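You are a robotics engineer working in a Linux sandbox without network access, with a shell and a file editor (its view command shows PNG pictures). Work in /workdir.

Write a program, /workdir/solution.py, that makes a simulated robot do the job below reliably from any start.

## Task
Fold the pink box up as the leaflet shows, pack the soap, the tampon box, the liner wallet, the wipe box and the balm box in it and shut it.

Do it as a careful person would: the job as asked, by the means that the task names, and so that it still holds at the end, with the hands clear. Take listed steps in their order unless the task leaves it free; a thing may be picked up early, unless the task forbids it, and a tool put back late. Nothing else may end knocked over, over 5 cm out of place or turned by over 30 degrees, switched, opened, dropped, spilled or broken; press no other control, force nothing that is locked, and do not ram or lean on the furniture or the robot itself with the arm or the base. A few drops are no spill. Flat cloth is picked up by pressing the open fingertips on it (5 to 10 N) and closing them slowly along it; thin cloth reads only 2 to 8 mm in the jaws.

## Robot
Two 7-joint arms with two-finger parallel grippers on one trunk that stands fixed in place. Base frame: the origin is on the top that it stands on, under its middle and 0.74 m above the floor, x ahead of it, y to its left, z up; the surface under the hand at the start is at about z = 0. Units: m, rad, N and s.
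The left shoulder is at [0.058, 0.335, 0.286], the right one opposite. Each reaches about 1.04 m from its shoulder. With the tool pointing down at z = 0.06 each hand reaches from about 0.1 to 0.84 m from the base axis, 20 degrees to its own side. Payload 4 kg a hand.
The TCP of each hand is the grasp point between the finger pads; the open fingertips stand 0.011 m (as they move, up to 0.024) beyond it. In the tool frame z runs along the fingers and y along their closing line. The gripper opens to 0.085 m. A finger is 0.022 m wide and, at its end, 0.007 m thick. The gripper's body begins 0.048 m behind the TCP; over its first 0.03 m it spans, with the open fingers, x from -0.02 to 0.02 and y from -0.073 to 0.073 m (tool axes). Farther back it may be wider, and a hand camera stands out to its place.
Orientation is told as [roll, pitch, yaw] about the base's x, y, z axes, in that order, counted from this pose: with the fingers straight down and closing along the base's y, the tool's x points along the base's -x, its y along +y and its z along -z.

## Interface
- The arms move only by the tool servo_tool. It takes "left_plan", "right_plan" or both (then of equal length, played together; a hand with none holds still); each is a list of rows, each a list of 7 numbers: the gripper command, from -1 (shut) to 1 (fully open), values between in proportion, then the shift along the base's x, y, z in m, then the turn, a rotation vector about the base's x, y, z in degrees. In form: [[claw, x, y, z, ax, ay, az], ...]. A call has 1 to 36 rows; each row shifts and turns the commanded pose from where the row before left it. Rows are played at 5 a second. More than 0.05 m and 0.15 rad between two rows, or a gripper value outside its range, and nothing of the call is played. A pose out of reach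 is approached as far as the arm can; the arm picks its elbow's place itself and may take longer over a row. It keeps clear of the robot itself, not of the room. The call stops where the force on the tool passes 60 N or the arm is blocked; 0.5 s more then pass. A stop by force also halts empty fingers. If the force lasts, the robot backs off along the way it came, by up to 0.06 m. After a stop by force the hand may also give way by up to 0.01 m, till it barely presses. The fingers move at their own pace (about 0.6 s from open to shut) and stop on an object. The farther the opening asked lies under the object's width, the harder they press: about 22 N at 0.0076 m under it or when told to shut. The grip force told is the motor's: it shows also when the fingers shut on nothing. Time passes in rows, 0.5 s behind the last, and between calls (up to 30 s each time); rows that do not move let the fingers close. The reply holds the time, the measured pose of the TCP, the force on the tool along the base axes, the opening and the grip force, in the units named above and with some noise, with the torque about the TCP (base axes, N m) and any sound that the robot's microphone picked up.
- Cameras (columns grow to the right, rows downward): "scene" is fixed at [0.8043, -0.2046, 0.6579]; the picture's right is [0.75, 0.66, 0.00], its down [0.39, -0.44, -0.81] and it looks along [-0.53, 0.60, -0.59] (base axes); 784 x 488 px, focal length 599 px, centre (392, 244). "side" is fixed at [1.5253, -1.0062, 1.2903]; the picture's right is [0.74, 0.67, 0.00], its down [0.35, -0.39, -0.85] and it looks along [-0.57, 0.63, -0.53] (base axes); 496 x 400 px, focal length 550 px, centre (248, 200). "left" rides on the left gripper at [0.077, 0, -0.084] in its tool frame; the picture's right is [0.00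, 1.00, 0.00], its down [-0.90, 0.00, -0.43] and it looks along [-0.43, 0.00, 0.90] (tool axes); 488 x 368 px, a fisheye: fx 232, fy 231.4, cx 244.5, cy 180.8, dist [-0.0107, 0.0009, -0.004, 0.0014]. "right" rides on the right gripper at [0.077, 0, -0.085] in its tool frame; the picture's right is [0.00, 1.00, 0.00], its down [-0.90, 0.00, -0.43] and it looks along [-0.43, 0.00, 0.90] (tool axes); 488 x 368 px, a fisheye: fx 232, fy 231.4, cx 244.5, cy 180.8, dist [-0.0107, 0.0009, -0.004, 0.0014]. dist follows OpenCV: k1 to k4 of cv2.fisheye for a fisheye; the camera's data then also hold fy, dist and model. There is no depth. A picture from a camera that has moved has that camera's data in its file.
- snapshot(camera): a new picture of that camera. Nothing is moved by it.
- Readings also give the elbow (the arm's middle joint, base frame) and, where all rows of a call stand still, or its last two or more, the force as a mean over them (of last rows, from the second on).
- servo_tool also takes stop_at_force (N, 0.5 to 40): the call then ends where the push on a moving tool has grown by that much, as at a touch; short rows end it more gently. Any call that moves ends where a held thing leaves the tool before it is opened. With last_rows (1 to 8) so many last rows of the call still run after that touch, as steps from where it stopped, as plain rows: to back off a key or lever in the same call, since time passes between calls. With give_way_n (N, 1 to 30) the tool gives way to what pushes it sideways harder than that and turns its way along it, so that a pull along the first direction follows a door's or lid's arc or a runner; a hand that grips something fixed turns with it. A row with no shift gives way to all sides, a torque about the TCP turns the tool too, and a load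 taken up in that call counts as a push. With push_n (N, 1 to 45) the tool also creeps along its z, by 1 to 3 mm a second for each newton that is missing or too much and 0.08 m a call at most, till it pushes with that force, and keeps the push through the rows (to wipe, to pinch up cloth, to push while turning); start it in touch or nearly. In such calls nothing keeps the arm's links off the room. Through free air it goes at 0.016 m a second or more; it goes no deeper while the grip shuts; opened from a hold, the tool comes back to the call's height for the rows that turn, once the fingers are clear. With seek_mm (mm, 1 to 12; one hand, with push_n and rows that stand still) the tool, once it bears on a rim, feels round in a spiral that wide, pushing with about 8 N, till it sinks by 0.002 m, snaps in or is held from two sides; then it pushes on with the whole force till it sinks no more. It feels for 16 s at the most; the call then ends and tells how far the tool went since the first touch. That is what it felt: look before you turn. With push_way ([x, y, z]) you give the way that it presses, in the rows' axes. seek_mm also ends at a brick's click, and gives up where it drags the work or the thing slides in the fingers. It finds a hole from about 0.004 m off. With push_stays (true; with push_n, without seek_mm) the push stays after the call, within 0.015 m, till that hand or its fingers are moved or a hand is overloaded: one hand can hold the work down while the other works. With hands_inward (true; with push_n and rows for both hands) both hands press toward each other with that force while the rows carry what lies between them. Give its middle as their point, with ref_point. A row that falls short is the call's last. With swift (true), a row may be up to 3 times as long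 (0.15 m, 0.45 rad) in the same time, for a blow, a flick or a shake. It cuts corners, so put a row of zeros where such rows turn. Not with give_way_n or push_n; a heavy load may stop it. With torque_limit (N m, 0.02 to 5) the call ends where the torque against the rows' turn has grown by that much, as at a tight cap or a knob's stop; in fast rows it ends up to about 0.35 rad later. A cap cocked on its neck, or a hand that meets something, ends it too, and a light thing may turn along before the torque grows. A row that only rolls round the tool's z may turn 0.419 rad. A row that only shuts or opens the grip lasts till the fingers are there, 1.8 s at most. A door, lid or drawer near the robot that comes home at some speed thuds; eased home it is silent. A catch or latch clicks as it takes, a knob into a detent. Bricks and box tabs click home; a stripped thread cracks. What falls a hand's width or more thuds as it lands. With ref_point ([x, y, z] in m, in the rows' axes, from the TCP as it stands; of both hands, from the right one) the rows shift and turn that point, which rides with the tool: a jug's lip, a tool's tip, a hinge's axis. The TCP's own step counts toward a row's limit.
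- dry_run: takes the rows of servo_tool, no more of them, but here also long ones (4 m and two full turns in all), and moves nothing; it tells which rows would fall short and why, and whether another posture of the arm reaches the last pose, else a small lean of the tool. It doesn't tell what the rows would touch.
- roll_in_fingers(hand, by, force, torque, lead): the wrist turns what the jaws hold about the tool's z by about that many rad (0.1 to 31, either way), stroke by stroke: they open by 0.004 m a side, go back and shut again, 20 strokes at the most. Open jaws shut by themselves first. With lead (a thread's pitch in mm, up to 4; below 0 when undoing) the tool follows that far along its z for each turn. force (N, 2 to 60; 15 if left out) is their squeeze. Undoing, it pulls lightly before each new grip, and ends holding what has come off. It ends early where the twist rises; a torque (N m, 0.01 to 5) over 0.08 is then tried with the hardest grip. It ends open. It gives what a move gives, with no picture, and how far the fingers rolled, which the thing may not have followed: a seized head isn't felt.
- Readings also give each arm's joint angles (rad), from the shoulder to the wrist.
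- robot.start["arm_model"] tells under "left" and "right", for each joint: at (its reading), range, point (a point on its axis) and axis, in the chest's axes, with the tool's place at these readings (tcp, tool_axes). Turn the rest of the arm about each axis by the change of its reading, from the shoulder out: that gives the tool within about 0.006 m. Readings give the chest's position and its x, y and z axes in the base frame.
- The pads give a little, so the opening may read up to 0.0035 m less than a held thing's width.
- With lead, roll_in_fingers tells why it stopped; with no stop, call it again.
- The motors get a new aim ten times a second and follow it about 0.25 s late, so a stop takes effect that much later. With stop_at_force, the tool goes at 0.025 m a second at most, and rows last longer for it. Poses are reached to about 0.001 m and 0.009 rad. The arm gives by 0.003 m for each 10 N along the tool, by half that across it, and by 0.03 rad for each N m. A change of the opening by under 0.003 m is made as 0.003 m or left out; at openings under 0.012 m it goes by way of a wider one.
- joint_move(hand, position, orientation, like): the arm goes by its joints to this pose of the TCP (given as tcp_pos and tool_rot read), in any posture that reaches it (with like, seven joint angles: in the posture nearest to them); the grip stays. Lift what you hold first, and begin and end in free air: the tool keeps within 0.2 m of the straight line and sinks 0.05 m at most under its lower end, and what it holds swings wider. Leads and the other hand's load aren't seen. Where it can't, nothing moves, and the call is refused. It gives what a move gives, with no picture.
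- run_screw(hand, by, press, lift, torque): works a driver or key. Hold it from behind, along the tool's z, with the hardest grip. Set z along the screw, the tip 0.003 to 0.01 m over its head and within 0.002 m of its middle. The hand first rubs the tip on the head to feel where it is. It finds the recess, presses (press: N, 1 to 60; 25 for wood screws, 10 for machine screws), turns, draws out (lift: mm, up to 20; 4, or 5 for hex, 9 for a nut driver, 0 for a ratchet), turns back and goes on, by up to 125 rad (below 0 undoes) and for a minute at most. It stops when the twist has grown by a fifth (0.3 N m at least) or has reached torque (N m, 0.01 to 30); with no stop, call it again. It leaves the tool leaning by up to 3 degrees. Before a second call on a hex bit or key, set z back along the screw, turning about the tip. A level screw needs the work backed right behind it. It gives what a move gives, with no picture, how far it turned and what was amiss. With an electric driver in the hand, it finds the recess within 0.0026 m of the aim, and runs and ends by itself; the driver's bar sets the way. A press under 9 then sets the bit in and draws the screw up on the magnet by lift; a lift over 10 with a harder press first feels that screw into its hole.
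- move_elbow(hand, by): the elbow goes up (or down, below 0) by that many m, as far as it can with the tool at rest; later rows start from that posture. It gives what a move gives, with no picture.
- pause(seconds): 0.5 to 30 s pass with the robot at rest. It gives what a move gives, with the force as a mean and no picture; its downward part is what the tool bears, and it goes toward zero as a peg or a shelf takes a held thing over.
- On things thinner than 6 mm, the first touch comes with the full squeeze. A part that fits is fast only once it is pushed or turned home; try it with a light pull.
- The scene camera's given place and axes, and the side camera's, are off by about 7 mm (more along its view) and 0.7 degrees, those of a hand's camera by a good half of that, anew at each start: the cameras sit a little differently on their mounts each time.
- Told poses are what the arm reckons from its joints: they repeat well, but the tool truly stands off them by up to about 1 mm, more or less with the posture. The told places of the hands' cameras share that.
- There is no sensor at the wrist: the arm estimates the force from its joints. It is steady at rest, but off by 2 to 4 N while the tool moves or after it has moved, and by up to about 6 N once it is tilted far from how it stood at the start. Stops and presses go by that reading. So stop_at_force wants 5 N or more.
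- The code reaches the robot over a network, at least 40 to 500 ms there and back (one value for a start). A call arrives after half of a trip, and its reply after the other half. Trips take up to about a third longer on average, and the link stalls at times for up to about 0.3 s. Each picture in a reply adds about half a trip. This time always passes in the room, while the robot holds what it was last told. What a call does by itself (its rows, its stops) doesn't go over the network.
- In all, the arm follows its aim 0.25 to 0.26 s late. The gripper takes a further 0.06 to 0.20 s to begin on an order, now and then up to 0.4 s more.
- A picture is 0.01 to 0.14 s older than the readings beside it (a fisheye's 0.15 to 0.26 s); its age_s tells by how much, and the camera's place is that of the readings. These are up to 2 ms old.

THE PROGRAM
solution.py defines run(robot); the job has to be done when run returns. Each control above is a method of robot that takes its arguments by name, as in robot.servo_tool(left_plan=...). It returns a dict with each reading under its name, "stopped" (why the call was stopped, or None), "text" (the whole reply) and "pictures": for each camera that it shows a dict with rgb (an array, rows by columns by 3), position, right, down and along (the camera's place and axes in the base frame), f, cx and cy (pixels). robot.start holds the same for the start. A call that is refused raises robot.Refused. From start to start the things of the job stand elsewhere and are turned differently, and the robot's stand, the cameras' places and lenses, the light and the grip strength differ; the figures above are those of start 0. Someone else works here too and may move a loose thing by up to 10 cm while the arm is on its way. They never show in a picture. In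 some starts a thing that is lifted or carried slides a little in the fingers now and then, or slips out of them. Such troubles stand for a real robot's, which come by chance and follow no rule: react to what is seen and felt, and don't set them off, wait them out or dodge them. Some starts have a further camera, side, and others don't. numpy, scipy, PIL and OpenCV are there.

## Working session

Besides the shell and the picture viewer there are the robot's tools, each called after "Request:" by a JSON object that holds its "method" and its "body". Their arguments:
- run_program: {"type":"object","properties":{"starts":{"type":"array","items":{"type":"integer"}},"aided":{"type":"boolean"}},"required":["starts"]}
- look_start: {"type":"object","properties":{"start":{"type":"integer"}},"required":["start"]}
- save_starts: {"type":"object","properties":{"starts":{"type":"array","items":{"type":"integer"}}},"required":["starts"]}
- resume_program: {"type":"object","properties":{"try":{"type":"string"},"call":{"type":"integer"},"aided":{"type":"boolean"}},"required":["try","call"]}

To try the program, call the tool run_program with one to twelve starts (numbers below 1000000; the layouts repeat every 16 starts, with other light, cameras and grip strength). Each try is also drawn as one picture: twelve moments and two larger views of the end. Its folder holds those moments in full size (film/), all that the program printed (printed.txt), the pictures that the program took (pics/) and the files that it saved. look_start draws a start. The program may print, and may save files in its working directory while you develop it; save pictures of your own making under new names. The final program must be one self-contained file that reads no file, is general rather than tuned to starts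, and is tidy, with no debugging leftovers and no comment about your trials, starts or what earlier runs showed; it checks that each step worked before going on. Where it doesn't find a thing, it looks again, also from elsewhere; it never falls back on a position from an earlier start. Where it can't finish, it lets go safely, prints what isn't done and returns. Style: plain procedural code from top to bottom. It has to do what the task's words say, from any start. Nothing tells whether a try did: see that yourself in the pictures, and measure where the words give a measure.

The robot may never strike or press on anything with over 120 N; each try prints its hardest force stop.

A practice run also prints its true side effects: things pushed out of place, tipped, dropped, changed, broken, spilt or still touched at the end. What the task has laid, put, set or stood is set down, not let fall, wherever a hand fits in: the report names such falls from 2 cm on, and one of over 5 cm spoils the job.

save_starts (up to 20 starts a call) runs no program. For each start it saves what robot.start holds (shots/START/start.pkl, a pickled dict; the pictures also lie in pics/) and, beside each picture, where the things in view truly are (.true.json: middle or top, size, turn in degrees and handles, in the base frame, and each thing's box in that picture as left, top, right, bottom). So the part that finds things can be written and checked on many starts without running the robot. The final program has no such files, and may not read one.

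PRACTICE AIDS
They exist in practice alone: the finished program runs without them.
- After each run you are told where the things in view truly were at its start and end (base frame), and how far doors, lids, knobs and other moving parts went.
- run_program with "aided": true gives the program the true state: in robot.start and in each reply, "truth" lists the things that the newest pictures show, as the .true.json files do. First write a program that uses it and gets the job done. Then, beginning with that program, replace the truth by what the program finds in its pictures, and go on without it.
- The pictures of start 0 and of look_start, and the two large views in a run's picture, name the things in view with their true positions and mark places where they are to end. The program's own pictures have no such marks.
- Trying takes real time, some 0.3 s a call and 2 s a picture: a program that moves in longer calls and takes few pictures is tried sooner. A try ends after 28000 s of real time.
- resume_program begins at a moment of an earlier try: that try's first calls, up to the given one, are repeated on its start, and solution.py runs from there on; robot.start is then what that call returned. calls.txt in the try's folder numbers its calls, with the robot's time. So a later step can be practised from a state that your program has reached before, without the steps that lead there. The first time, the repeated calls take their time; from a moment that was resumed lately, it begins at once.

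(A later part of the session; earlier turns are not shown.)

Request:
{"method": "run_program", "body": {"starts": [1012,1013,1014,1015,1016,1017,1018,1019,1020,1021,1022,1023]}}

```text
start 1012: the program ran to its end; ended at 415 s after 155 calls; force stops 0; side effects: none; picture: runs/051_start1012/film.png
truly, at the start (base frame, m): pink box middle [0.314, 0.242, 0.002], turned 99.0 degrees; soap middle [0.338, -0.088, 0.011], turned 148.0 degrees; pink box inside top [0.312, 0.241, 0.003], turned 99.0 degrees; tampon box middle [0.165, -0.156, 0.013], turned 158.0 degrees; liner wallet middle [0.315, 0.014, 0.009], turned -71.0 degrees; wipe box middle [0.405, 0.599, 0.01], turned -3.0 degrees; balm box middle [0.336, 0.46, 0.011], turned 140.0 degrees; pink box left side middle [0.334, 0.109, 0.002], turned to 0.0 degrees (shut 90.0, open 0.0); pink box left front ear middle [0.432, 0.124, 0.002], turned to -0.0 degrees (shut 90.0, open 0.0); pink box left back ear middle [0.239, 0.095, 0.002], turned to 0.0 degrees (shut 90.0, open 0.0); pink box front wall middle [0.41, 0.256, 0.002], turned to -0.0 degrees (shut 90.0, open 0.0); pink box wall top middle [0.435, 0.26, 0.002], turned to -0.0 degrees (shut 90.0, open 0.0); pink box inner wall middle [0.46, 0.264, 0.002], turned to -0.0 degrees (shut 90.0, open 0.0); pink box left lid wing middle [0.144, 0.091, 0.002], turned to 0.0 degrees (shut 90.0, open 0.0); pink box back wall middle [0.218, 0.227, 0.002], turned to -0.0 degrees (shut 90.0, open 0.0); pink box right front ear middle [0.392, 0.389, 0.002], turned to -0.0 degrees (shut 90.0, open 0.0)
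truly, at the end (base frame, m): pink box middle [0.373, 0.001, 0.002], turned 90.0 degrees; soap middle [0.397, -0.008, 0.014], turned 91.0 degrees; tampon box middle [0.388, -0.07, 0.016], turned 0.0 degrees; liner wallet middle [0.342, 0.047, 0.012], turned -90.0 degrees; wipe box middle [0.336, -0.025, 0.013], turned -91.0 degrees; balm box middle [0.394, 0.064, 0.014], turned 90.0 degrees; pink box right side middle [0.372, 0.113, 0.024], turned to 89.4 degrees (shut 90.0, open 0.0); pink box left side middle [0.373, -0.11, 0.024], turned to 89.4 degrees (shut 90.0, open 0.0); pink box right lid wing middle [0.369, 0.107, 0.027], turned to 94.0 degrees (shut 90.0, open 0.0); pink box left lid wing middle [0.37, -0.104, 0.027], turned to 93.9 degrees (shut 90.0, open 0.0); pink box left back ear middle [0.302, -0.085, 0.024], turned to 89.5 degrees (shut 90.0, open 0.0); pink box right back ear middle [0.302, 0.088, 0.024], turned to 89.5 degrees (shut 90.0, open 0.0); pink box right front ear middle [0.443, 0.085, 0.024], turned to 89.6 degrees (shut 90.0, open 0.0); pink box left front ear middle [0.444, -0.082, 0.024], turned to 89.6 degrees (shut 90.0, open 0.0); pink box lid middle [0.367, 0.001, 0.044], turned to 92.6 degrees (shut 90.0, open 0.0); pink box wall top middle [0.444, 0.002, 0.047], turned to 86.8 degrees (shut 90.0, open 0.0)
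truly, parts that move: pink box left side turns from 90 (shut) to 0 (open) degrees: 0 at the start, 0 to 143.1 on the way, 89.4 at the end; pink box left front ear turns from 90 (shut) to 0 (open) degrees: -0 at the start, -14.9 to 126.7 on the way, 89.6 at the end; pink box left back ear turns from 90 (shut) to 0 (open) degrees: 0 at the start, -16.1 to 89.5 on the way, 89.5 at the end; pink box front wall turns from 90 (shut) to 0 (open) degrees: -0 at the start, -0 to 90.1 on the way, 89.3 at the end; pink box wall top turns from 90 (shut) to 0 (open) degrees: -0 at the start, -0 to 97.4 on the way, 86.8 at the end; pink box inner wall turns from 90 (shut) to 0 (open) degrees: -0 at the start, -0 to 109.7 on the way, 92.3 at the end; pink box left lid wing turns from 90 (shut) to 0 (open) degrees: 0 at the start, 0 to 172 on the way, 93.9 at the end; pink box back wall turns from 90 (shut) to 0 (open) degrees: -0 at the start, -0 to 90.2 on the way, 90.2 at the end
The box is folded, packed and shut.

start 1013: the program ran to its end; ended at 409 s after 164 calls; force stops 1, the hardest at 60 N; side effects: none; picture: runs/051_start1013/film.png
truly, at the start (base frame, m): pink box middle [0.318, 0.282, 0.002], turned 63.0 degrees; soap middle [0.229, -0.133, 0.011], turned -156.0 degrees; pink box inside top [0.317, 0.283, 0.003], turned 63.0 degrees; tampon box middle [0.428, -0.027, 0.013], turned -32.0 degrees; liner wallet middle [0.271, -0.018, 0.009], turned -164.0 degrees; wipe box middle [0.46, 0.575, 0.01], turned -140.0 degrees; balm box middle [0.365, 0.564, 0.011], turned 37.0 degrees; pink box left front ear middle [0.346, 0.117, 0.002], turned to -0.0 degrees (shut 90.0, open 0.0); pink box left side middle [0.257, 0.163, 0.002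], turned to 0.0 degrees (shut 90.0, open 0.0); pink box right side middle [0.38, 0.401, 0.002], turned to 0.0 degrees (shut 90.0, open 0.0); pink box inner wall middle [0.45, 0.214, 0.002], turned to 0.0 degrees (shut 90.0, open 0.0); pink box wall top middle [0.428, 0.226, 0.002], turned to -0.0 degrees (shut 90.0, open 0.0); pink box right back ear middle [0.294, 0.445, 0.002], turned to 0.0 degrees (shut 90.0, open 0.0); pink box front wall middle [0.405, 0.238, 0.002], turned to -0.0 degrees (shut 90.0, open 0.0); pink box right front ear middle [0.468, 0.356, 0.002], turned to -0.0 degrees (shut 90.0, open 0.0); pink box right lid wing middle [0.205, 0.48, 0.002], turned to 0.0 degrees (shut 90.0, open 0.0)
truly, at the end (base frame, m): pink box middle [0.372, 0.001, 0.002], turned 90.0 degrees; soap middle [0.397, -0.008, 0.014], turned 91.0 degrees; pink box inside top [0.371, 0.001, 0.003], turned 90.0 degrees; tampon box middle [0.388, -0.07, 0.016], turned -180.0 degrees; liner wallet middle [0.34, 0.044, 0.012], turned 90.0 degrees; wipe box middle [0.337, -0.029, 0.013], turned -90.0 degrees; balm box middle [0.398, 0.061, 0.014], turned 90.0 degrees; pink box right side middle [0.372, 0.112, 0.024], turned to 89.3 degrees (shut 90.0, open 0.0); pink box left side middle [0.372, -0.111, 0.024], turned to 89.3 degrees (shut 90.0, open 0.0); pink box right lid wing middle [0.37, 0.107, 0.027], turned to 93.6 degrees (shut 90.0, open 0.0); pink box left lid wing middle [0.37, -0.105, 0.027], turned to 93.7 degrees (shut 90.0, open 0.0); pink box right back ear middle [0.302, 0.087, 0.024], turned to 89.8 degrees (shut 90.0, open 0.0); pink box left back ear middle [0.302, -0.086, 0.024], turned to 89.8 degrees (shut 90.0, open 0.0); pink box right front ear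 middle [0.443, 0.084, 0.024], turned to 89.6 degrees (shut 90.0, open 0.0); pink box left front ear middle [0.443, -0.083, 0.024], turned to 89.6 degrees (shut 90.0, open 0.0); pink box lid middle [0.368, 0.001, 0.044], turned to 91.8 degrees (shut 90.0, open 0.0)
truly, parts that move: pink box left front ear turns from 90 (shut) to 0 (open) degrees: -0 at the start, -17.6 to 120.5 on the way, 89.6 at the end; pink box left side turns from 90 (shut) to 0 (open) degrees: 0 at the start, 0 to 143.8 on the way, 89.3 at the end; pink box right side turns from 90 (shut) to 0 (open) degrees: 0 at the start, 0 to 144.1 on the way, 89.3 at the end; pink box inner wall turns from 90 (shut) to 0 (open) degrees: 0 at the start, 0 to 108.8 on the way, 91.4 at the end; pink box wall top turns from 90 (shut) to 0 (open) degrees: -0 at the start, -0 to 97.9 on the way, 87.7 at the end; pink box right back ear turns from 90 (shut) to 0 (open) degrees: 0 at the start, -18.9 to 89.8 on the way, 89.8 at the end; pink box front wall turns from 90 (shut) to 0 (open) degrees: -0 at the start, -0 to 90.5 on the way, 89.3 at the end; pink box right front ear turns from 90 (shut) to 0 (open) degrees: -0 at the start, -18.4 to 119.5 on the way, 89.6 at the end
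The box is folded, packed and shut.

start 1014: the program ran to its end; ended at 407 s after 153 calls; force stops 0; side effects: none; picture: runs/051_start1014/film.png
truly, at the start (base frame, m): pink box middle [0.312, 0.349, 0.002], turned 113.0 degrees; soap middle [0.108, 0.013, 0.011], turned 23.0 degrees; pink box inside top [0.311, 0.348, 0.003], turned 113.0 degrees; tampon box middle [0.345, 0.034, 0.013], turned 49.0 degrees; liner wallet middle [0.449, 0.038, 0.009], turned -91.0 degrees; wipe box middle [0.447, 0.605, 0.01], turned 63.0 degrees; balm box middle [0.346, 0.611, 0.011], turned -103.0 degrees; pink box right front ear middle [0.352, 0.511, 0.002], turned to -0.0 degrees (shut 90.0, open 0.0); pink box inner wall middle [0.449, 0.406, 0.002], turned to 0.0 degrees (shut 90.0, open 0.0); pink box wall top middle [0.426, 0.396, 0.002], turned to -0.0 degrees (shut 90.0, open 0.0); pink box front wall middle [0.402, 0.386, 0.002], turned to -0.0 degrees (shut 90.0, open 0.0); pink box right side middle [0.261, 0.473, 0.002], turned to 0.0 degrees (shut 90.0, open 0.0); pink box left back ear middle [0.275, 0.188, 0.002], turned to 0.0 degrees (shut 90.0, open 0.0); pink box left side middle [0.364, 0.225, 0.002], turned to 0.0 degrees (shut 90.0, open 0.0); pink box left lid wing middle [0.184, 0.161, 0.002], turned to 0.0 degrees (shut 90.0, open 0.0); pink box left front ear middle [0.456, 0.264, 0.002], turned to -0.0 degrees (shut 90.0, open 0.0)
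truly, at the end (base frame, m): pink box middle [0.373, 0.004, 0.002], turned 90.0 degrees; soap middle [0.398, -0.006, 0.014], turned -90.0 degrees; tampon box middle [0.388, -0.067, 0.016], turned 0.0 degrees; liner wallet middle [0.34, 0.049, 0.012], turned -90.0 degrees; wipe box middle [0.337, -0.023, 0.013], turned 90.0 degrees; balm box middle [0.398, 0.067, 0.014], turned -91.0 degrees; pink box right side middle [0.373, 0.116, 0.024], turned to 89.3 degrees (shut 90.0, open 0.0); pink box right lid wing middle [0.37, 0.11, 0.027], turned to 93.7 degrees (shut 90.0, open 0.0); pink box left side middle [0.372, -0.108, 0.024], turned to 89.3 degrees (shut 90.0, open 0.0); pink box left lid wing middle [0.37, -0.102, 0.027], turned to 93.8 degrees (shut 90.0, open 0.0); pink box right back ear middle [0.302, 0.091, 0.024], turned to 89.8 degrees (shut 90.0, open 0.0); pink box left back ear middle [0.301, -0.082, 0.024], turned to 89.8 degrees (shut 90.0, open 0.0); pink box right front ear middle [0.444, 0.087, 0.024], turned to 89.6 degrees (shut 90.0, open 0.0); pink box left front ear middle [0.443, -0.079, 0.024], turned to 89.6 degrees (shut 90.0, open 0.0); pink box lid middle [0.368, 0.004, 0.044], turned to 91.9 degrees (shut 90.0, open 0.0); pink box wall top middle [0.444, 0.004, 0.047], turned to 88.8 degrees (shut 90.0, open 0.0)
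truly, parts that move: pink box right front ear turns from 90 (shut) to 0 (open) degrees: -0 at the start, -14.4 to 115.4 on the way, 89.6 at the end; pink box inner wall turns from 90 (shut) to 0 (open) degrees: 0 at the start, 0 to 110.1 on the way, 90.3 at the end; pink box wall top turns from 90 (shut) to 0 (open) degrees: -0 at the start, -0 to 97.7 on the way, 88.8 at the end; pink box front wall turns from 90 (shut) to 0 (open) degrees: -0 at the start, -0 to 90.5 on the way, 89.3 at the end; pink box right side turns from 90 (shut) to 0 (open) degrees: 0 at the start, 0 to 142.8 on the way, 89.3 at the end; pink box left back ear turns from 90 (shut) to 0 (open) degrees: 0 at the start, -17 to 89.8 on the way, 89.8 at the end; pink box left side turns from 90 (shut) to 0 (open) degrees: 0 at the start, 0 to 143.4 on the way, 89.3 at the end; pink box left lid wing turns from 90 (shut) to 0 (open) degrees: 0 at the start, 0 to 172 on the way, 93.8 at the end
The box is folded, packed and shut.

start 1015: the program ran to its end; ended at 461 s after 183 calls; force stops 0; side effects: none; picture: runs/051_start1015/film.png
truly, at the start (base frame, m): pink box middle [0.326, 0.326, 0.002], turned 91.0 degrees; soap middle [0.412, 0.06, 0.011], turned -134.0 degrees; pink box inside top [0.325, 0.326, 0.003], turned 91.0 degrees; tampon box middle [0.2, 0.099, 0.013], turned 107.0 degrees; liner wallet middle [0.372, -0.039, 0.009], turned -17.0 degrees; wipe box middle [0.407, 0.584, 0.01], turned -63.0 degrees; balm box middle [0.173, 0.588, 0.011], turned 68.0 degrees; pink box left side middle [0.328, 0.192, 0.002], turned to 0.0 degrees (shut 90.0, open 0.0); pink box left front ear middle [0.427, 0.193, 0.002], turned to -0.0 degrees (shut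 90.0, open 0.0); pink box right front ear middle [0.424, 0.461, 0.002], turned to -0.0 degrees (shut 90.0, open 0.0); pink box left back ear middle [0.232, 0.191, 0.002], turned to 0.0 degrees (shut 90.0, open 0.0); pink box right side middle [0.325, 0.46, 0.002], turned to 0.0 degrees (shut 90.0, open 0.0); pink box front wall middle [0.423, 0.327, 0.002], turned to -0.0 degrees (shut 90.0, open 0.0); pink box wall top middle [0.449, 0.327, 0.002], turned to -0.0 degrees (shut 90.0, open 0.0); pink box inner wall middle [0.474, 0.327, 0.002], turned to 0.0 degrees (shut 90.0, open 0.0); pink box right back ear middle [0.229, 0.459, 0.002], turned to 0.0 degrees (shut 90.0, open 0.0)
truly, at the end (base frame, m): pink box middle [0.373, 0.0, 0.002], turned 90.0 degrees; soap middle [0.396, -0.008, 0.014], turned 91.0 degrees; pink box inside top [0.371, 0.0, 0.003], turned 90.0 degrees; tampon box middle [0.39, -0.074, 0.016], turned 0.0 degrees; liner wallet middle [0.342, 0.042, 0.012], turned -90.0 degrees; wipe box middle [0.337, -0.03, 0.013], turned -90.0 degrees; balm box middle [0.395, 0.065, 0.014], turned 89.0 degrees; pink box right side middle [0.372, 0.112, 0.024], turned to 89.3 degrees (shut 90.0, open 0.0); pink box left side middle [0.373, -0.112, 0.024], turned to 89.3 degrees (shut 90.0, open 0.0); pink box right lid wing middle [0.37, 0.106, 0.027], turned to 93.8 degrees (shut 90.0, open 0.0); pink box left lid wing middle [0.37, -0.106, 0.027], turned to 93.9 degrees (shut 90.0, open 0.0); pink box left back ear middle [0.302, -0.086, 0.024], turned to 89.7 degrees (shut 90.0, open 0.0); pink box right back ear middle [0.302, 0.086, 0.024], turned to 89.7 degrees (shut 90.0, open 0.0); pink box right front ear middle [0.443, 0.083, 0.024], turned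 to 89.6 degrees (shut 90.0, open 0.0); pink box left front ear middle [0.443, -0.083, 0.024], turned to 89.6 degrees (shut 90.0, open 0.0); pink box lid middle [0.368, 0.0, 0.044], turned to 92.0 degrees (shut 90.0, open 0.0)
truly, parts that move: pink box left side turns from 90 (shut) to 0 (open) degrees: 0 at the start, 0 to 143.9 on the way, 89.3 at the end; pink box left front ear turns from 90 (shut) to 0 (open) degrees: -0 at the start, -17.9 to 123 on the way, 89.6 at the end; pink box right front ear turns from 90 (shut) to 0 (open) degrees: -0 at the start, -17.5 to 124.3 on the way, 89.6 at the end; pink box left back ear turns from 90 (shut) to 0 (open) degrees: 0 at the start, -18.3 to 89.7 on the way, 89.7 at the end; pink box right side turns from 90 (shut) to 0 (open) degrees: 0 at the start, 0 to 143.8 on the way, 89.3 at the end; pink box front wall turns from 90 (shut) to 0 (open) degrees: -0 at the start, -0 to 90.5 on the way, 89.3 at the end; pink box wall top turns from 90 (shut) to 0 (open) degrees: -0 at the start, -0 to 97.8 on the way, 87.4 at the end; pink box inner wall turns from 90 (shut) to 0 (open) degrees: 0 at the start, 0 to 109.6 on the way, 91.6 at the end
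The box is folded, packed and shut.

start 1016: the program ran to its end; ended at 424 s after 164 calls; force stops 0; side effects: none; picture: runs/051_start1016/film.png
truly, at the start (base frame, m): pink box middle [0.306, 0.277, 0.002], turned 78.0 degrees; soap middle [0.212, -0.056, 0.011], turned 76.0 degrees; pink box inside top [0.304, 0.278, 0.003], turned 78.0 degrees; tampon box middle [0.393, 0.052, 0.013], turned -156.0 degrees; liner wallet middle [0.391, -0.059, 0.009], turned 68.0 degrees; wipe box middle [0.387, 0.478, 0.01], turned 179.0 degrees; balm box middle [0.204, 0.571, 0.011], turned 82.0 degrees; pink box left front ear middle [0.374, 0.125, 0.002], turned to -0.0 degrees (shut 90.0, open 0.0); pink box right front ear middle [0.432, 0.387, 0.002], turned to -0.0 degrees (shut 90.0, open 0.0); pink box right side middle [0.335, 0.408, 0.002], turned to 0.0 degrees (shut 90.0, open 0.0); pink box left side middle [0.277, 0.146, 0.002], turned to 0.0 degrees (shut 90.0, open 0.0); pink box front wall middle [0.401, 0.257, 0.002], turned to -0.0 degrees (shut 90.0, open 0.0); pink box wall top middle [0.426, 0.251, 0.002], turned to -0.0 degrees (shut 90.0, open 0.0); pink box inner wall middle [0.451, 0.246, 0.002], turned to 0.0 degrees (shut 90.0, open 0.0); pink box right back ear middle [0.241, 0.429, 0.002], turned to 0.0 degrees (shut 90.0, open 0.0); pink box left back ear middle [0.183, 0.167, 0.002], turned to 0.0 degrees (shut 90.0, open 0.0)
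truly, at the end (base frame, m): pink box middle [0.371, 0.001, 0.002], turned 90.0 degrees; soap middle [0.396, -0.009, 0.014], turned -90.0 degrees; pink box inside top [0.369, 0.001, 0.003], turned 90.0 degrees; tampon box middle [0.386, -0.071, 0.016], turned -180.0 degrees; liner wallet middle [0.341, 0.046, 0.012], turned 90.0 degrees; wipe box middle [0.336, -0.031, 0.013], turned 90.0 degrees; balm box middle [0.396, 0.064, 0.014], turned 89.0 degrees; pink box right side middle [0.371, 0.113, 0.024], turned to 89.3 degrees (shut 90.0, open 0.0); pink box right lid wing middle [0.368, 0.107, 0.027], turned to 93.8 degrees (shut 90.0, open 0.0); pink box left side middle [0.37, -0.111, 0.024], turned to 89.3 degrees (shut 90.0, open 0.0); pink box left lid wing middle [0.367, -0.105, 0.027], turned to 93.7 degrees (shut 90.0, open 0.0); pink box right back ear middle [0.3, 0.088, 0.024], turned to 89.6 degrees (shut 90.0, open 0.0); pink box left back ear middle [0.299, -0.085, 0.024], turned to 89.6 degrees (shut 90.0, open 0.0); pink box right front ear middle [0.442, 0.084, 0.024], turned to 89.6 degrees (shut 90.0, open 0.0); pink box left front ear middle [0.441, -0.083, 0.024], turned to 89.6 degrees (shut 90.0, open 0.0); pink box lid middle [0.366, 0.001, 0.044], turned to 91.9 degrees (shut 90.0, open 0.0)
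truly, parts that move: pink box left front ear turns from 90 (shut) to 0 (open) degrees: -0 at the start, -16.9 to 120.5 on the way, 89.6 at the end; pink box right front ear turns from 90 (shut) to 0 (open) degrees: -0 at the start, -18.2 to 119.1 on the way, 89.6 at the end; pink box right side turns from 90 (shut) to 0 (open) degrees: 0 at the start, 0 to 144 on the way, 89.3 at the end; pink box left side turns from 90 (shut) to 0 (open) degrees: 0 at the start, 0 to 143.5 on the way, 89.3 at the end; pink box front wall turns from 90 (shut) to 0 (open) degrees: -0 at the start, -0 to 90.5 on the way, 89.3 at the end; pink box wall top turns from 90 (shut) to 0 (open) degrees: -0 at the start, -0 to 97.5 on the way, 88 at the end; pink box inner wall turns from 90 (shut) to 0 (open) degrees: 0 at the start, 0 to 108.8 on the way, 91.1 at the end; pink box right back ear turns from 90 (shut) to 0 (open) degrees: 0 at the start, -18.6 to 89.6 on the way, 89.6 at the end
The box is folded, packed and shut.

start 1017: the program ran to its end; ended at 451 s after 173 calls; force stops 0; side effects: none; picture: runs/051_start1017/film.png
truly, at the start (base frame, m): pink box middle [0.316, 0.311, 0.002], turned 90.0 degrees; soap middle [0.42, 0.067, 0.011], turned -83.0 degrees; pink box inside top [0.315, 0.311, 0.003], turned 90.0 degrees; tampon box middle [0.315, -0.046, 0.013], turned -27.0 degrees; liner wallet middle [0.254, -0.179, 0.009], turned -20.0 degrees; wipe box middle [0.26, 0.591, 0.01], turned -78.0 degrees; balm box middle [0.429, 0.555, 0.011], turned 118.0 degrees; pink box right front ear middle [0.416, 0.444, 0.002], turned to -0.0 degrees (shut 90.0, open 0.0); pink box right side middle [0.317, 0.445, 0.002], turned to 0.0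 degrees (shut 90.0, open 0.0); pink box left front ear middle [0.415, 0.176, 0.002], turned to -0.0 degrees (shut 90.0, open 0.0); pink box left side middle [0.315, 0.177, 0.002], turned to 0.0 degrees (shut 90.0, open 0.0); pink box left back ear middle [0.219, 0.177, 0.002], turned to 0.0 degrees (shut 90.0, open 0.0); pink box right back ear middle [0.221, 0.445, 0.002], turned to 0.0 degrees (shut 90.0, open 0.0); pink box front wall middle [0.413, 0.31, 0.002], turned to -0.0 degrees (shut 90.0, open 0.0); pink box wall top middle [0.439, 0.31, 0.002], turned to -0.0 degrees (shut 90.0, open 0.0); pink box inner wall middle [0.464, 0.31, 0.002], turned to 0.0 degrees (shut 90.0, open 0.0)
truly, at the end (base frame, m): pink box middle [0.37, -0.001, 0.002], turned 90.0 degrees; soap middle [0.397, -0.009, 0.014], turned -88.0 degrees; pink box inside top [0.368, -0.001, 0.003], turned 90.0 degrees; tampon box middle [0.388, -0.072, 0.016], turned -179.0 degrees; liner wallet middle [0.342, 0.044, 0.012], turned -90.0 degrees; wipe box middle [0.337, -0.034, 0.013], turned -90.0 degrees; balm box middle [0.394, 0.062, 0.014], turned 90.0 degrees; pink box right side middle [0.37, 0.111, 0.024], turned to 89.4 degrees (shut 90.0, open 0.0); pink box left side middle [0.37, -0.113, 0.024], turned to 89.4 degrees (shut 90.0, open 0.0); pink box right lid wing middle [0.368, 0.105, 0.027], turned to 93.9 degrees (shut 90.0, open 0.0); pink box left lid wing middle [0.367, -0.107, 0.027], turned to 94.0 degrees (shut 90.0, open 0.0); pink box right back ear middle [0.299, 0.086, 0.024], turned to 89.5 degrees (shut 90.0, open 0.0); pink box left back ear middle [0.299, -0.087, 0.024], turned to 89.5 degrees (shut 90.0, open 0.0); pink box right front ear middle [0.441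, 0.082, 0.024], turned to 89.6 degrees (shut 90.0, open 0.0); pink box left front ear middle [0.441, -0.084, 0.024], turned to 89.6 degrees (shut 90.0, open 0.0); pink box lid middle [0.365, -0.001, 0.044], turned to 92.4 degrees (shut 90.0, open 0.0)
truly, parts that move: pink box right front ear turns from 90 (shut) to 0 (open) degrees: -0 at the start, -14.3 to 122.1 on the way, 89.6 at the end; pink box right side turns from 90 (shut) to 0 (open) degrees: 0 at the start, 0 to 142.8 on the way, 89.4 at the end; pink box left front ear turns from 90 (shut) to 0 (open) degrees: -0 at the start, -17.3 to 119.8 on the way, 89.6 at the end; pink box left side turns from 90 (shut) to 0 (open) degrees: 0 at the start, 0 to 143.7 on the way, 89.4 at the end; pink box left back ear turns from 90 (shut) to 0 (open) degrees: 0 at the start, -17.7 to 89.5 on the way, 89.5 at the end; pink box right back ear turns from 90 (shut) to 0 (open) degrees: 0 at the start, -14.5 to 89.5 on the way, 89.5 at the end; pink box front wall turns from 90 (shut) to 0 (open) degrees: -0 at the start, -0 to 89.9 on the way, 89.3 at the end; pink box wall top turns from 90 (shut) to 0 (open) degrees: -0 at the start, -0 to 97.3 on the way, 87.8 at the end
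The box is folded, packed and shut.

start 1018: the program ran to its end; ended at 462 s after 166 calls; force stops 0; side effects: none; picture: runs/051_start1018/film.png
truly, at the start (base frame, m): pink box middle [0.279, 0.144, 0.002], turned 93.0 degrees; soap middle [0.301, -0.105, 0.011], turned -23.0 degrees; pink box inside top [0.277, 0.144, 0.003], turned 93.0 degrees; tampon box middle [0.396, -0.187, 0.013], turned 35.0 degrees; liner wallet middle [0.187, -0.209, 0.009], turned 124.0 degrees; wipe box middle [0.153, 0.363, 0.01], turned 73.0 degrees; balm box middle [0.303, 0.392, 0.011], turned 139.0 degrees; pink box right front ear middle [0.37, 0.284, 0.002], turned to -0.0 degrees (shut 90.0, open 0.0); pink box left front ear middle [0.386, 0.016, 0.002], turned to -0.0 degrees (shut 90.0, open 0.0); pink box right side middle [0.271, 0.278, 0.002], turned to 0.0 degrees (shut 90.0, open 0.0); pink box inner wall middle [0.427, 0.153, 0.002], turned to 0.0 degrees (shut 90.0, open 0.0); pink box wall top middle [0.401, 0.151, 0.002], turned to -0.0 degrees (shut 90.0, open 0.0); pink box front wall middle [0.375, 0.15, 0.002], turned to -0.0 degrees (shut 90.0, open 0.0); pink box left side middle [0.287, 0.01, 0.002], turned to 0.0 degrees (shut 90.0, open 0.0); pink box right back ear middle [0.175, 0.272, 0.002], turned to 0.0 degrees (shut 90.0, open 0.0); pink box left back ear middle [0.191, 0.005, 0.002], turned to 0.0 degrees (shut 90.0, open 0.0)
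truly, at the end (base frame, m): pink box middle [0.374, 0.002, 0.002], turned 90.0 degrees; soap middle [0.398, -0.008, 0.014], turned -88.0 degrees; pink box inside top [0.372, 0.002, 0.003], turned 90.0 degrees; tampon box middle [0.388, -0.068, 0.016], turned 0.0 degrees; wipe box middle [0.339, -0.024, 0.013], turned 90.0 degrees; balm box middle [0.398, 0.063, 0.014], turned 89.0 degrees; pink box right side middle [0.374, 0.114, 0.024], turned to 89.3 degrees (shut 90.0, open 0.0); pink box left side middle [0.373, -0.11, 0.024], turned to 89.3 degrees (shut 90.0, open 0.0); pink box right lid wing middle [0.372, 0.108, 0.027], turned to 94.4 degrees (shut 90.0, open 0.0); pink box left lid wing middle [0.371, -0.104, 0.027], turned to 94.2 degrees (shut 90.0, open 0.0); pink box right back ear middle [0.303, 0.089, 0.024], turned to 89.7 degrees (shut 90.0, open 0.0); pink box right front ear middle [0.445, 0.085, 0.024], turned to 89.6 degrees (shut 90.0, open 0.0); pink box left front ear middle [0.444, -0.081, 0.024], turned to 89.6 degrees (shut 90.0, open 0.0); pink box lid middle [0.369, 0.002, 0.044], turned to 91.9 degrees (shut 90.0, open 0.0); pink box wall top middle [0.445, 0.002, 0.047], turned to 87.7 degrees (shut 90.0, open 0.0); pink box back wall middle [0.3, 0.002, 0.024], turned to 90.2 degrees (shut 90.0, open 0.0)
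truly, parts that move: pink box right front ear turns from 90 (shut) to 0 (open) degrees: -0 at the start, -16 to 120.8 on the way, 89.6 at the end; pink box left front ear turns from 90 (shut) to 0 (open) degrees: -0 at the start, -16.7 to 127.8 on the way, 89.6 at the end; pink box right side turns from 90 (shut) to 0 (open) degrees: 0 at the start, 0 to 143.2 on the way, 89.3 at the end; pink box inner wall turns from 90 (shut) to 0 (open) degrees: 0 at the start, 0 to 109.8 on the way, 91.4 at the end; pink box wall top turns from 90 (shut) to 0 (open) degrees: -0 at the start, -0 to 97.7 on the way, 87.7 at the end; pink box front wall turns from 90 (shut) to 0 (open) degrees: -0 at the start, -0 to 90.5 on the way, 89.3 at the end; pink box left side turns from 90 (shut) to 0 (open) degrees: 0 at the start, 0 to 143.5 on the way, 89.3 at the end; pink box right back ear turns from 90 (shut) to 0 (open) degrees: 0 at the start, -16.6 to 89.7 on the way, 89.7 at the end
The box is folded, packed and shut.

start 1019: the program ran to its end; ended at 434 s after 183 calls; force stops 0; side effects: none; picture: runs/051_start1019/film.png
truly, at the start (base frame, m): pink box middle [0.314, 0.237, 0.002], turned 97.0 degrees; soap middle [0.37, -0.002, 0.011], turned -47.0 degrees; pink box inside top [0.312, 0.236, 0.003], turned 97.0 degrees; tampon box middle [0.284, -0.034, 0.013], turned -12.0 degrees; liner wallet middle [0.253, -0.181, 0.009], turned 90.0 degrees; wipe box middle [0.265, 0.495, 0.01], turned -45.0 degrees; balm box middle [0.285, 0.576, 0.011], turned 4.0 degrees; pink box left side middle [0.331, 0.104, 0.002], turned to 0.0 degrees (shut 90.0, open 0.0); pink box left front ear middle [0.43, 0.117, 0.002], turned to -0.0 degrees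 (shut 90.0, open 0.0); pink box left back ear middle [0.236, 0.092, 0.002], turned to 0.0 degrees (shut 90.0, open 0.0); pink box front wall middle [0.41, 0.249, 0.002], turned to -0.0 degrees (shut 90.0, open 0.0); pink box wall top middle [0.436, 0.252, 0.002], turned to -0.0 degrees (shut 90.0, open 0.0); pink box inner wall middle [0.461, 0.256, 0.002], turned to -0.0 degrees (shut 90.0, open 0.0); pink box back wall middle [0.218, 0.224, 0.002], turned to -0.0 degrees (shut 90.0, open 0.0); pink box left lid wing middle [0.141, 0.089, 0.002], turned to 0.0 degrees (shut 90.0, open 0.0); pink box right front ear middle [0.395, 0.382, 0.002], turned to -0.0 degrees (shut 90.0, open 0.0)
truly, at the end (base frame, m): pink box middle [0.373, 0.004, 0.002], turned 90.0 degrees; soap middle [0.398, -0.007, 0.014], turned -89.0 degrees; pink box inside top [0.372, 0.004, 0.003], turned 90.0 degrees; tampon box middle [0.388, -0.066, 0.016], turned 0.0 degrees; liner wallet middle [0.341, 0.049, 0.012], turned 90.0 degrees; wipe box middle [0.338, -0.023, 0.013], turned -91.0 degrees; balm box middle [0.398, 0.065, 0.014], turned 90.0 degrees; pink box right side middle [0.374, 0.116, 0.024], turned to 89.4 degrees (shut 90.0, open 0.0); pink box right lid wing middle [0.371, 0.11, 0.026], turned to 93.4 degrees (shut 90.0, open 0.0); pink box left side middle [0.373, -0.108, 0.024], turned to 89.4 degrees (shut 90.0, open 0.0); pink box left lid wing middle [0.37, -0.102, 0.026], turned to 93.7 degrees (shut 90.0, open 0.0); pink box right back ear middle [0.303, 0.091, 0.024], turned to 89.8 degrees (shut 90.0, open 0.0); pink box left back ear middle [0.302, -0.082, 0.024], turned to 89.8 degrees (shut 90.0, open 0.0); pink box right front ear middle [0.444, 0.087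, 0.024], turned to 89.6 degrees (shut 90.0, open 0.0); pink box left front ear middle [0.444, -0.079, 0.024], turned to 89.6 degrees (shut 90.0, open 0.0); pink box lid middle [0.369, 0.004, 0.044], turned to 92.1 degrees (shut 90.0, open 0.0)
truly, parts that move: pink box left side turns from 90 (shut) to 0 (open) degrees: 0 at the start, 0 to 144 on the way, 89.4 at the end; pink box left front ear turns from 90 (shut) to 0 (open) degrees: -0 at the start, -18 to 128.3 on the way, 89.6 at the end; pink box left back ear turns from 90 (shut) to 0 (open) degrees: 0 at the start, -18.4 to 89.8 on the way, 89.8 at the end; pink box front wall turns from 90 (shut) to 0 (open) degrees: -0 at the start, -0 to 90.5 on the way, 89.3 at the end; pink box wall top turns from 90 (shut) to 0 (open) degrees: -0 at the start, -0 to 97.9 on the way, 88 at the end; pink box inner wall turns from 90 (shut) to 0 (open) degrees: -0 at the start, -0 to 109.3 on the way, 91.1 at the end; pink box back wall turns from 90 (shut) to 0 (open) degrees: -0 at the start, -0.1 to 90.5 on the way, 90.5 at the end; pink box left lid wing turns from 90 (shut) to 0 (open) degrees: 0 at the start, 0 to 172 on the way, 93.7 at the end
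The box is folded, packed and shut.

start 1020: the program ran to its end; ended at 397 s after 154 calls; force stops 0; side effects: none; picture: runs/051_start1020/film.png
truly, at the start (base frame, m): pink box middle [0.316, 0.271, 0.002], turned 96.0 degrees; soap middle [0.404, -0.011, 0.011], turned -25.0 degrees; pink box inside top [0.314, 0.271, 0.003], turned 96.0 degrees; tampon box middle [0.284, -0.009, 0.013], turned -76.0 degrees; liner wallet middle [0.263, -0.187, 0.009], turned -40.0 degrees; wipe box middle [0.194, 0.551, 0.01], turned 27.0 degrees; balm box middle [0.312, 0.659, 0.011], turned -89.0 degrees; pink box left side middle [0.33, 0.138, 0.002], turned to 0.0 degrees (shut 90.0, open 0.0); pink box left front ear middle [0.428, 0.148, 0.002], turned to -0.0 degrees (shut 90.0, open 0.0); pink box left back ear middle [0.234, 0.128, 0.002], turned to 0.0 degrees (shut 90.0, open 0.0); box folding leaflet middle [-0.044, 0.673, 0.133], turned 78.0 degrees; pink box front wall middle [0.412, 0.281, 0.002], turned to -0.0 degrees (shut 90.0, open 0.0); pink box wall top middle [0.438, 0.284, 0.002], turned to -0.0 degrees (shut 90.0, open 0.0); pink box left lid wing middle [0.139, 0.128, 0.002], turned to 0.0 degrees (shut 90.0, open 0.0); pink box inner wall middle [0.463, 0.287, 0.002], turned to -0.0 degrees (shut 90.0, open 0.0); pink box back wall middle [0.219, 0.261, 0.002], turned to -0.0 degrees (shut 90.0, open 0.0)
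truly, at the end (base frame, m): pink box middle [0.372, 0.002, 0.002], turned 90.0 degrees; soap middle [0.396, -0.009, 0.014], turned -90.0 degrees; pink box inside top [0.37, 0.002, 0.003], turned 90.0 degrees; tampon box middle [0.386, -0.069, 0.016], turned 180.0 degrees; liner wallet middle [0.341, 0.049, 0.012], turned -90.0 degrees; wipe box middle [0.335, -0.023, 0.013], turned 90.0 degrees; balm box middle [0.397, 0.066, 0.014], turned -90.0 degrees; pink box right side middle [0.372, 0.114, 0.024], turned to 89.3 degrees (shut 90.0, open 0.0); pink box right lid wing middle [0.37, 0.108, 0.027], turned to 93.7 degrees (shut 90.0, open 0.0); pink box left side middle [0.372, -0.109, 0.024], turned to 89.3 degrees (shut 90.0, open 0.0); pink box left lid wing middle [0.37, -0.103, 0.027], turned to 93.8 degrees (shut 90.0, open 0.0); pink box right back ear middle [0.301, 0.089, 0.024], turned to 89.7 degrees (shut 90.0, open 0.0); pink box left back ear middle [0.301, -0.084, 0.024], turned to 89.7 degrees (shut 90.0, open 0.0); pink box right front ear middle [0.443, 0.086, 0.024], turned to 89.6 degrees (shut 90.0, open 0.0); pink box left front ear middle [0.443, -0.081, 0.024], turned to 89.6 degrees (shut 90.0, open 0.0); pink box lid middle [0.367, 0.002, 0.044], turned to 91.7 degrees (shut 90.0, open 0.0)
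truly, parts that move: pink box left side turns from 90 (shut) to 0 (open) degrees: 0 at the start, 0 to 143.9 on the way, 89.3 at the end; pink box left front ear turns from 90 (shut) to 0 (open) degrees: -0 at the start, -17.9 to 124.6 on the way, 89.6 at the end; pink box left back ear turns from 90 (shut) to 0 (open) degrees: 0 at the start, -18.3 to 89.7 on the way, 89.7 at the end; pink box front wall turns from 90 (shut) to 0 (open) degrees: -0 at the start, -0 to 90.4 on the way, 89.3 at the end; pink box wall top turns from 90 (shut) to 0 (open) degrees: -0 at the start, -0 to 97.7 on the way, 88.1 at the end; pink box left lid wing turns from 90 (shut) to 0 (open) degrees: 0 at the start, 0 to 172 on the way, 93.8 at the end; pink box inner wall turns from 90 (shut) to 0 (open) degrees: -0 at the start, -0 to 109 on the way, 91 at the end; pink box back wall turns from 90 (shut) to 0 (open) degrees: -0 at the start, -0.2 to 90.3 on the way, 90.3 at the end
The box is folded, packed and shut.

start 1021: the program ran to its end; ended at 414 s after 153 calls; force stops 0; side effects: none; picture: runs/051_start1021/film.png
truly, at the start (base frame, m): pink box middle [0.272, 0.237, 0.002], turned 97.0 degrees; soap middle [0.284, -0.123, 0.011], turned -31.0 degrees; pink box inside top [0.271, 0.237, 0.003], turned 97.0 degrees; tampon box middle [0.273, -0.033, 0.013], turned -167.0 degrees; liner wallet middle [0.092, -0.063, 0.009], turned 180.0 degrees; wipe box middle [0.39, 0.465, 0.01], turned 22.0 degrees; balm box middle [0.226, 0.606, 0.011], turned 105.0 degrees; pink box right front ear middle [0.353, 0.383, 0.002], turned to -0.0 degrees (shut 90.0, open 0.0); pink box left front ear middle [0.388, 0.117, 0.002], turned to -0.0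 degrees (shut 90.0, open 0.0); pink box left side middle [0.29, 0.104, 0.002], turned to 0.0 degrees (shut 90.0, open 0.0); pink box right side middle [0.255, 0.37, 0.002], turned to 0.0 degrees (shut 90.0, open 0.0); pink box left back ear middle [0.194, 0.092, 0.002], turned to 0.0 degrees (shut 90.0, open 0.0); pink box front wall middle [0.368, 0.249, 0.002], turned to -0.0 degrees (shut 90.0, open 0.0); pink box wall top middle [0.394, 0.253, 0.002], turned to -0.0 degrees (shut 90.0, open 0.0); pink box inner wall middle [0.419, 0.256, 0.002], turned to 0.0 degrees (shut 90.0, open 0.0); pink box back wall middle [0.176, 0.224, 0.002], turned to -0.0 degrees (shut 90.0, open 0.0)
truly, at the end (base frame, m): pink box middle [0.373, 0.0, 0.002], turned 90.0 degrees; soap middle [0.402, -0.008, 0.014], turned -89.0 degrees; pink box inside top [0.372, 0.0, 0.003], turned 90.0 degrees; tampon box middle [0.391, -0.072, 0.016], turned 179.0 degrees; liner wallet middle [0.345, 0.045, 0.012], turned 90.0 degrees; wipe box middle [0.341, -0.031, 0.013], turned 89.0 degrees; balm box middle [0.399, 0.065, 0.014], turned 90.0 degrees; pink box right side middle [0.374, 0.111, 0.024], turned to 89.3 degrees (shut 90.0, open 0.0); pink box right lid wing middle [0.371, 0.105, 0.027], turned to 94.0 degrees (shut 90.0, open 0.0); pink box left side middle [0.373, -0.112, 0.024], turned to 89.3 degrees (shut 90.0, open 0.0); pink box left lid wing middle [0.37, -0.106, 0.027], turned to 94.1 degrees (shut 90.0, open 0.0); pink box right back ear middle [0.303, 0.086, 0.024], turned to 89.7 degrees (shut 90.0, open 0.0); pink box left back ear middle [0.302, -0.087, 0.024], turned to 89.7 degrees (shut 90.0, open 0.0); pink box right front ear middle [0.444, 0.083, 0.024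], turned to 89.6 degrees (shut 90.0, open 0.0); pink box left front ear middle [0.444, -0.084, 0.024], turned to 89.6 degrees (shut 90.0, open 0.0); pink box lid middle [0.368, 0.0, 0.044], turned to 91.6 degrees (shut 90.0, open 0.0)
truly, parts that move: pink box right front ear turns from 90 (shut) to 0 (open) degrees: -0 at the start, -14.9 to 116.4 on the way, 89.6 at the end; pink box left front ear turns from 90 (shut) to 0 (open) degrees: -0 at the start, -18.5 to 117 on the way, 89.6 at the end; pink box left side turns from 90 (shut) to 0 (open) degrees: 0 at the start, 0 to 144.2 on the way, 89.3 at the end; pink box right side turns from 90 (shut) to 0 (open) degrees: 0 at the start, 0 to 143.1 on the way, 89.3 at the end; pink box left back ear turns from 90 (shut) to 0 (open) degrees: 0 at the start, -18.9 to 89.7 on the way, 89.7 at the end; pink box front wall turns from 90 (shut) to 0 (open) degrees: -0 at the start, -0 to 90.4 on the way, 89.3 at the end; pink box wall top turns from 90 (shut) to 0 (open) degrees: -0 at the start, -0 to 97.8 on the way, 87.9 at the end; pink box inner wall turns from 90 (shut) to 0 (open) degrees: 0 at the start, 0 to 109.4 on the way, 91.2 at the end
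The box is folded, packed and shut.

start 1022: the program ran to its end; ended at 410 s after 163 calls; force stops 0; side effects: none; picture: runs/051_start1022/film.png
truly, at the start (base frame, m): pink box middle [0.294, 0.231, 0.002], turned -88.0 degrees; soap middle [0.322, 0.003, 0.011], turned 6.0 degrees; pink box inside top [0.296, 0.231, 0.003], turned -88.0 degrees; tampon box middle [0.239, -0.088, 0.013], turned 135.0 degrees; liner wallet middle [0.399, -0.097, 0.009], turned -55.0 degrees; wipe box middle [0.218, 0.465, 0.01], turned -112.0 degrees; balm box middle [0.38, 0.6, 0.011], turned 104.0 degrees; pink box right back ear middle [0.395, 0.1, 0.002], turned to 0.0 degrees (shut 90.0, open 0.0); pink box right side middle [0.299, 0.097, 0.002], turned to 0.0 degrees (shut 90.0, open 0.0); pink box right lid wing middle [0.489, 0.113, 0.002], turned to 0.0 degrees (shut 90.0, open 0.0); pink box right front ear middle [0.2, 0.093, 0.002], turned to -0.0 degrees (shut 90.0, open 0.0); pink box back wall middle [0.391, 0.234, 0.002], turned to -0.0 degrees (shut 90.0, open 0.0); pink box left lid wing middle [0.481, 0.361, 0.002], turned to 0.0 degrees (shut 90.0, open 0.0); pink box left back ear middle [0.386, 0.368, 0.002], turned to 0.0 degrees (shut 90.0, open 0.0); pink box lid middle [0.482, 0.237, 0.002], turned to -0.0 degrees (shut 90.0, open 0.0); pink box front wall middle [0.198, 0.227, 0.002], turned to -0.0 degrees (shut 90.0, open 0.0)
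truly, at the end (base frame, m): pink box middle [0.372, -0.001, 0.002], turned 90.0 degrees; soap middle [0.399, -0.009, 0.014], turned -87.0 degrees; pink box inside top [0.37, 0.0, 0.003], turned 90.0 degrees; tampon box middle [0.389, -0.073, 0.016], turned 0.0 degrees; liner wallet middle [0.344, 0.043, 0.012], turned -90.0 degrees; wipe box middle [0.339, -0.03, 0.013], turned -90.0 degrees; balm box middle [0.397, 0.062, 0.014], turned 90.0 degrees; pink box left side middle [0.372, -0.112, 0.024], turned to 89.3 degrees (shut 90.0, open 0.0); pink box right side middle [0.372, 0.111, 0.024], turned to 89.3 degrees (shut 90.0, open 0.0); pink box left lid wing middle [0.369, -0.106, 0.027], turned to 93.5 degrees (shut 90.0, open 0.0); pink box right lid wing middle [0.369, 0.105, 0.027], turned to 93.6 degrees (shut 90.0, open 0.0); pink box right back ear middle [0.301, 0.086, 0.024], turned to 89.6 degrees (shut 90.0, open 0.0); pink box left back ear middle [0.301, -0.087, 0.024], turned to 89.6 degrees (shut 90.0, open 0.0); pink box left front ear middle [0.443, -0.084, 0.024], turned to 89.6 degrees (shut 90.0, open 0.0); pink box lid middle [0.367, 0.0, 0.044], turned to 92.3 degrees (shut 90.0, open 0.0); pink box wall top middle [0.443, -0.001, 0.047], turned to 89.1 degrees (shut 90.0, open 0.0)
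truly, parts that move: pink box right back ear turns from 90 (shut) to 0 (open) degrees: 0 at the start, -20 to 89.6 on the way, 89.6 at the end; pink box right side turns from 90 (shut) to 0 (open) degrees: 0 at the start, 0 to 144.6 on the way, 89.3 at the end; pink box right lid wing turns from 90 (shut) to 0 (open) degrees: 0 at the start, 0 to 172 on the way, 93.6 at the end; pink box right front ear turns from 90 (shut) to 0 (open) degrees: -0 at the start, -19.6 to 126 on the way, 89.6 at the end; pink box back wall turns from 90 (shut) to 0 (open) degrees: -0 at the start, -0.3 to 90.1 on the way, 90.1 at the end; pink box left lid wing turns from 90 (shut) to 0 (open) degrees: 0 at the start, 0 to 172 on the way, 93.5 at the end; pink box left back ear turns from 90 (shut) to 0 (open) degrees: 0 at the start, -14.2 to 89.6 on the way, 89.6 at the end; pink box lid turns from 90 (shut) to 0 (open) degrees: -0 at the start, -0 to 92.3 on the way, 92.3 at the end
The box is folded, packed and shut.

start 1023: the program ran to its end; ended at 434 s after 171 calls; force stops 0; side effects: none; picture: runs/051_start1023/film.png
truly, at the start (base frame, m): pink box middle [0.293, 0.225, 0.002], turned 95.0 degrees; soap middle [0.403, -0.108, 0.011], turned -95.0 degrees; pink box inside top [0.291, 0.225, 0.003], turned 95.0 degrees; tampon box middle [0.32, -0.004, 0.013], turned 1.0 degrees; liner wallet middle [0.163, -0.01, 0.009], turned 66.0 degrees; wipe box middle [0.343, 0.512, 0.01], turned 56.0 degrees; balm box middle [0.211, 0.488, 0.011], turned 133.0 degrees; pink box left front ear middle [0.403, 0.099, 0.002], turned to -0.0 degrees (shut 90.0, open 0.0); pink box left side middle [0.304, 0.091, 0.002], turned to 0.0 degrees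 (shut 90.0, open 0.0); pink box right front ear middle [0.381, 0.367, 0.002], turned to -0.0 degrees (shut 90.0, open 0.0); pink box left back ear middle [0.208, 0.083, 0.002], turned to 0.0 degrees (shut 90.0, open 0.0); pink box front wall middle [0.389, 0.233, 0.002], turned to -0.0 degrees (shut 90.0, open 0.0); pink box wall top middle [0.415, 0.235, 0.002], turned to -0.0 degrees (shut 90.0, open 0.0); pink box inner wall middle [0.44, 0.237, 0.002], turned to 0.0 degrees (shut 90.0, open 0.0); pink box right side middle [0.282, 0.358, 0.002], turned to 0.0 degrees (shut 90.0, open 0.0); pink box back wall middle [0.196, 0.217, 0.002], turned to -0.0 degrees (shut 90.0, open 0.0)
truly, at the end (base frame, m): pink box middle [0.374, 0.0, 0.002], turned 90.0 degrees; soap middle [0.402, -0.008, 0.014], turned -90.0 degrees; pink box inside top [0.373, 0.0, 0.003], turned 90.0 degrees; tampon box middle [0.391, -0.072, 0.016], turned 0.0 degrees; liner wallet middle [0.343, 0.046, 0.012], turned -90.0 degrees; wipe box middle [0.341, -0.031, 0.013], turned 90.0 degrees; balm box middle [0.403, 0.064, 0.014], turned 90.0 degrees; pink box right side middle [0.374, 0.112, 0.024], turned to 89.4 degrees (shut 90.0, open 0.0); pink box right lid wing middle [0.371, 0.106, 0.027], turned to 93.6 degrees (shut 90.0, open 0.0); pink box left side middle [0.375, -0.112, 0.024], turned to 89.4 degrees (shut 90.0, open 0.0); pink box left lid wing middle [0.372, -0.106, 0.027], turned to 93.6 degrees (shut 90.0, open 0.0); pink box left back ear middle [0.304, -0.086, 0.024], turned to 89.6 degrees (shut 90.0, open 0.0); pink box right front ear middle [0.445, 0.084, 0.024], turned to 89.6 degrees (shut 90.0, open 0.0); pink box left front ear middle [0.446, -0.083, 0.024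], turned to 89.6 degrees (shut 90.0, open 0.0); pink box lid middle [0.37, 0.0, 0.044], turned to 92.2 degrees (shut 90.0, open 0.0); pink box wall top middle [0.446, 0.0, 0.047], turned to 87.0 degrees (shut 90.0, open 0.0)
truly, parts that move: pink box left front ear turns from 90 (shut) to 0 (open) degrees: -0 at the start, -14.3 to 117.2 on the way, 89.6 at the end; pink box left side turns from 90 (shut) to 0 (open) degrees: 0 at the start, 0 to 142.8 on the way, 89.4 at the end; pink box right front ear turns from 90 (shut) to 0 (open) degrees: -0 at the start, -16.5 to 114.6 on the way, 89.6 at the end; pink box left back ear turns from 90 (shut) to 0 (open) degrees: 0 at the start, -14.5 to 89.6 on the way, 89.6 at the end; pink box front wall turns from 90 (shut) to 0 (open) degrees: -0 at the start, -0 to 90.5 on the way, 89.3 at the end; pink box wall top turns from 90 (shut) to 0 (open) degrees: -0 at the start, -0 to 97.7 on the way, 87 at the end; pink box inner wall turns from 90 (shut) to 0 (open) degrees: 0 at the start, 0 to 109.4 on the way, 92.1 at the end; pink box right side turns from 90 (shut) to 0 (open) degrees: 0 at the start, 0 to 143.4 on the way, 89.4 at the end
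The box is folded, packed and shut.
```

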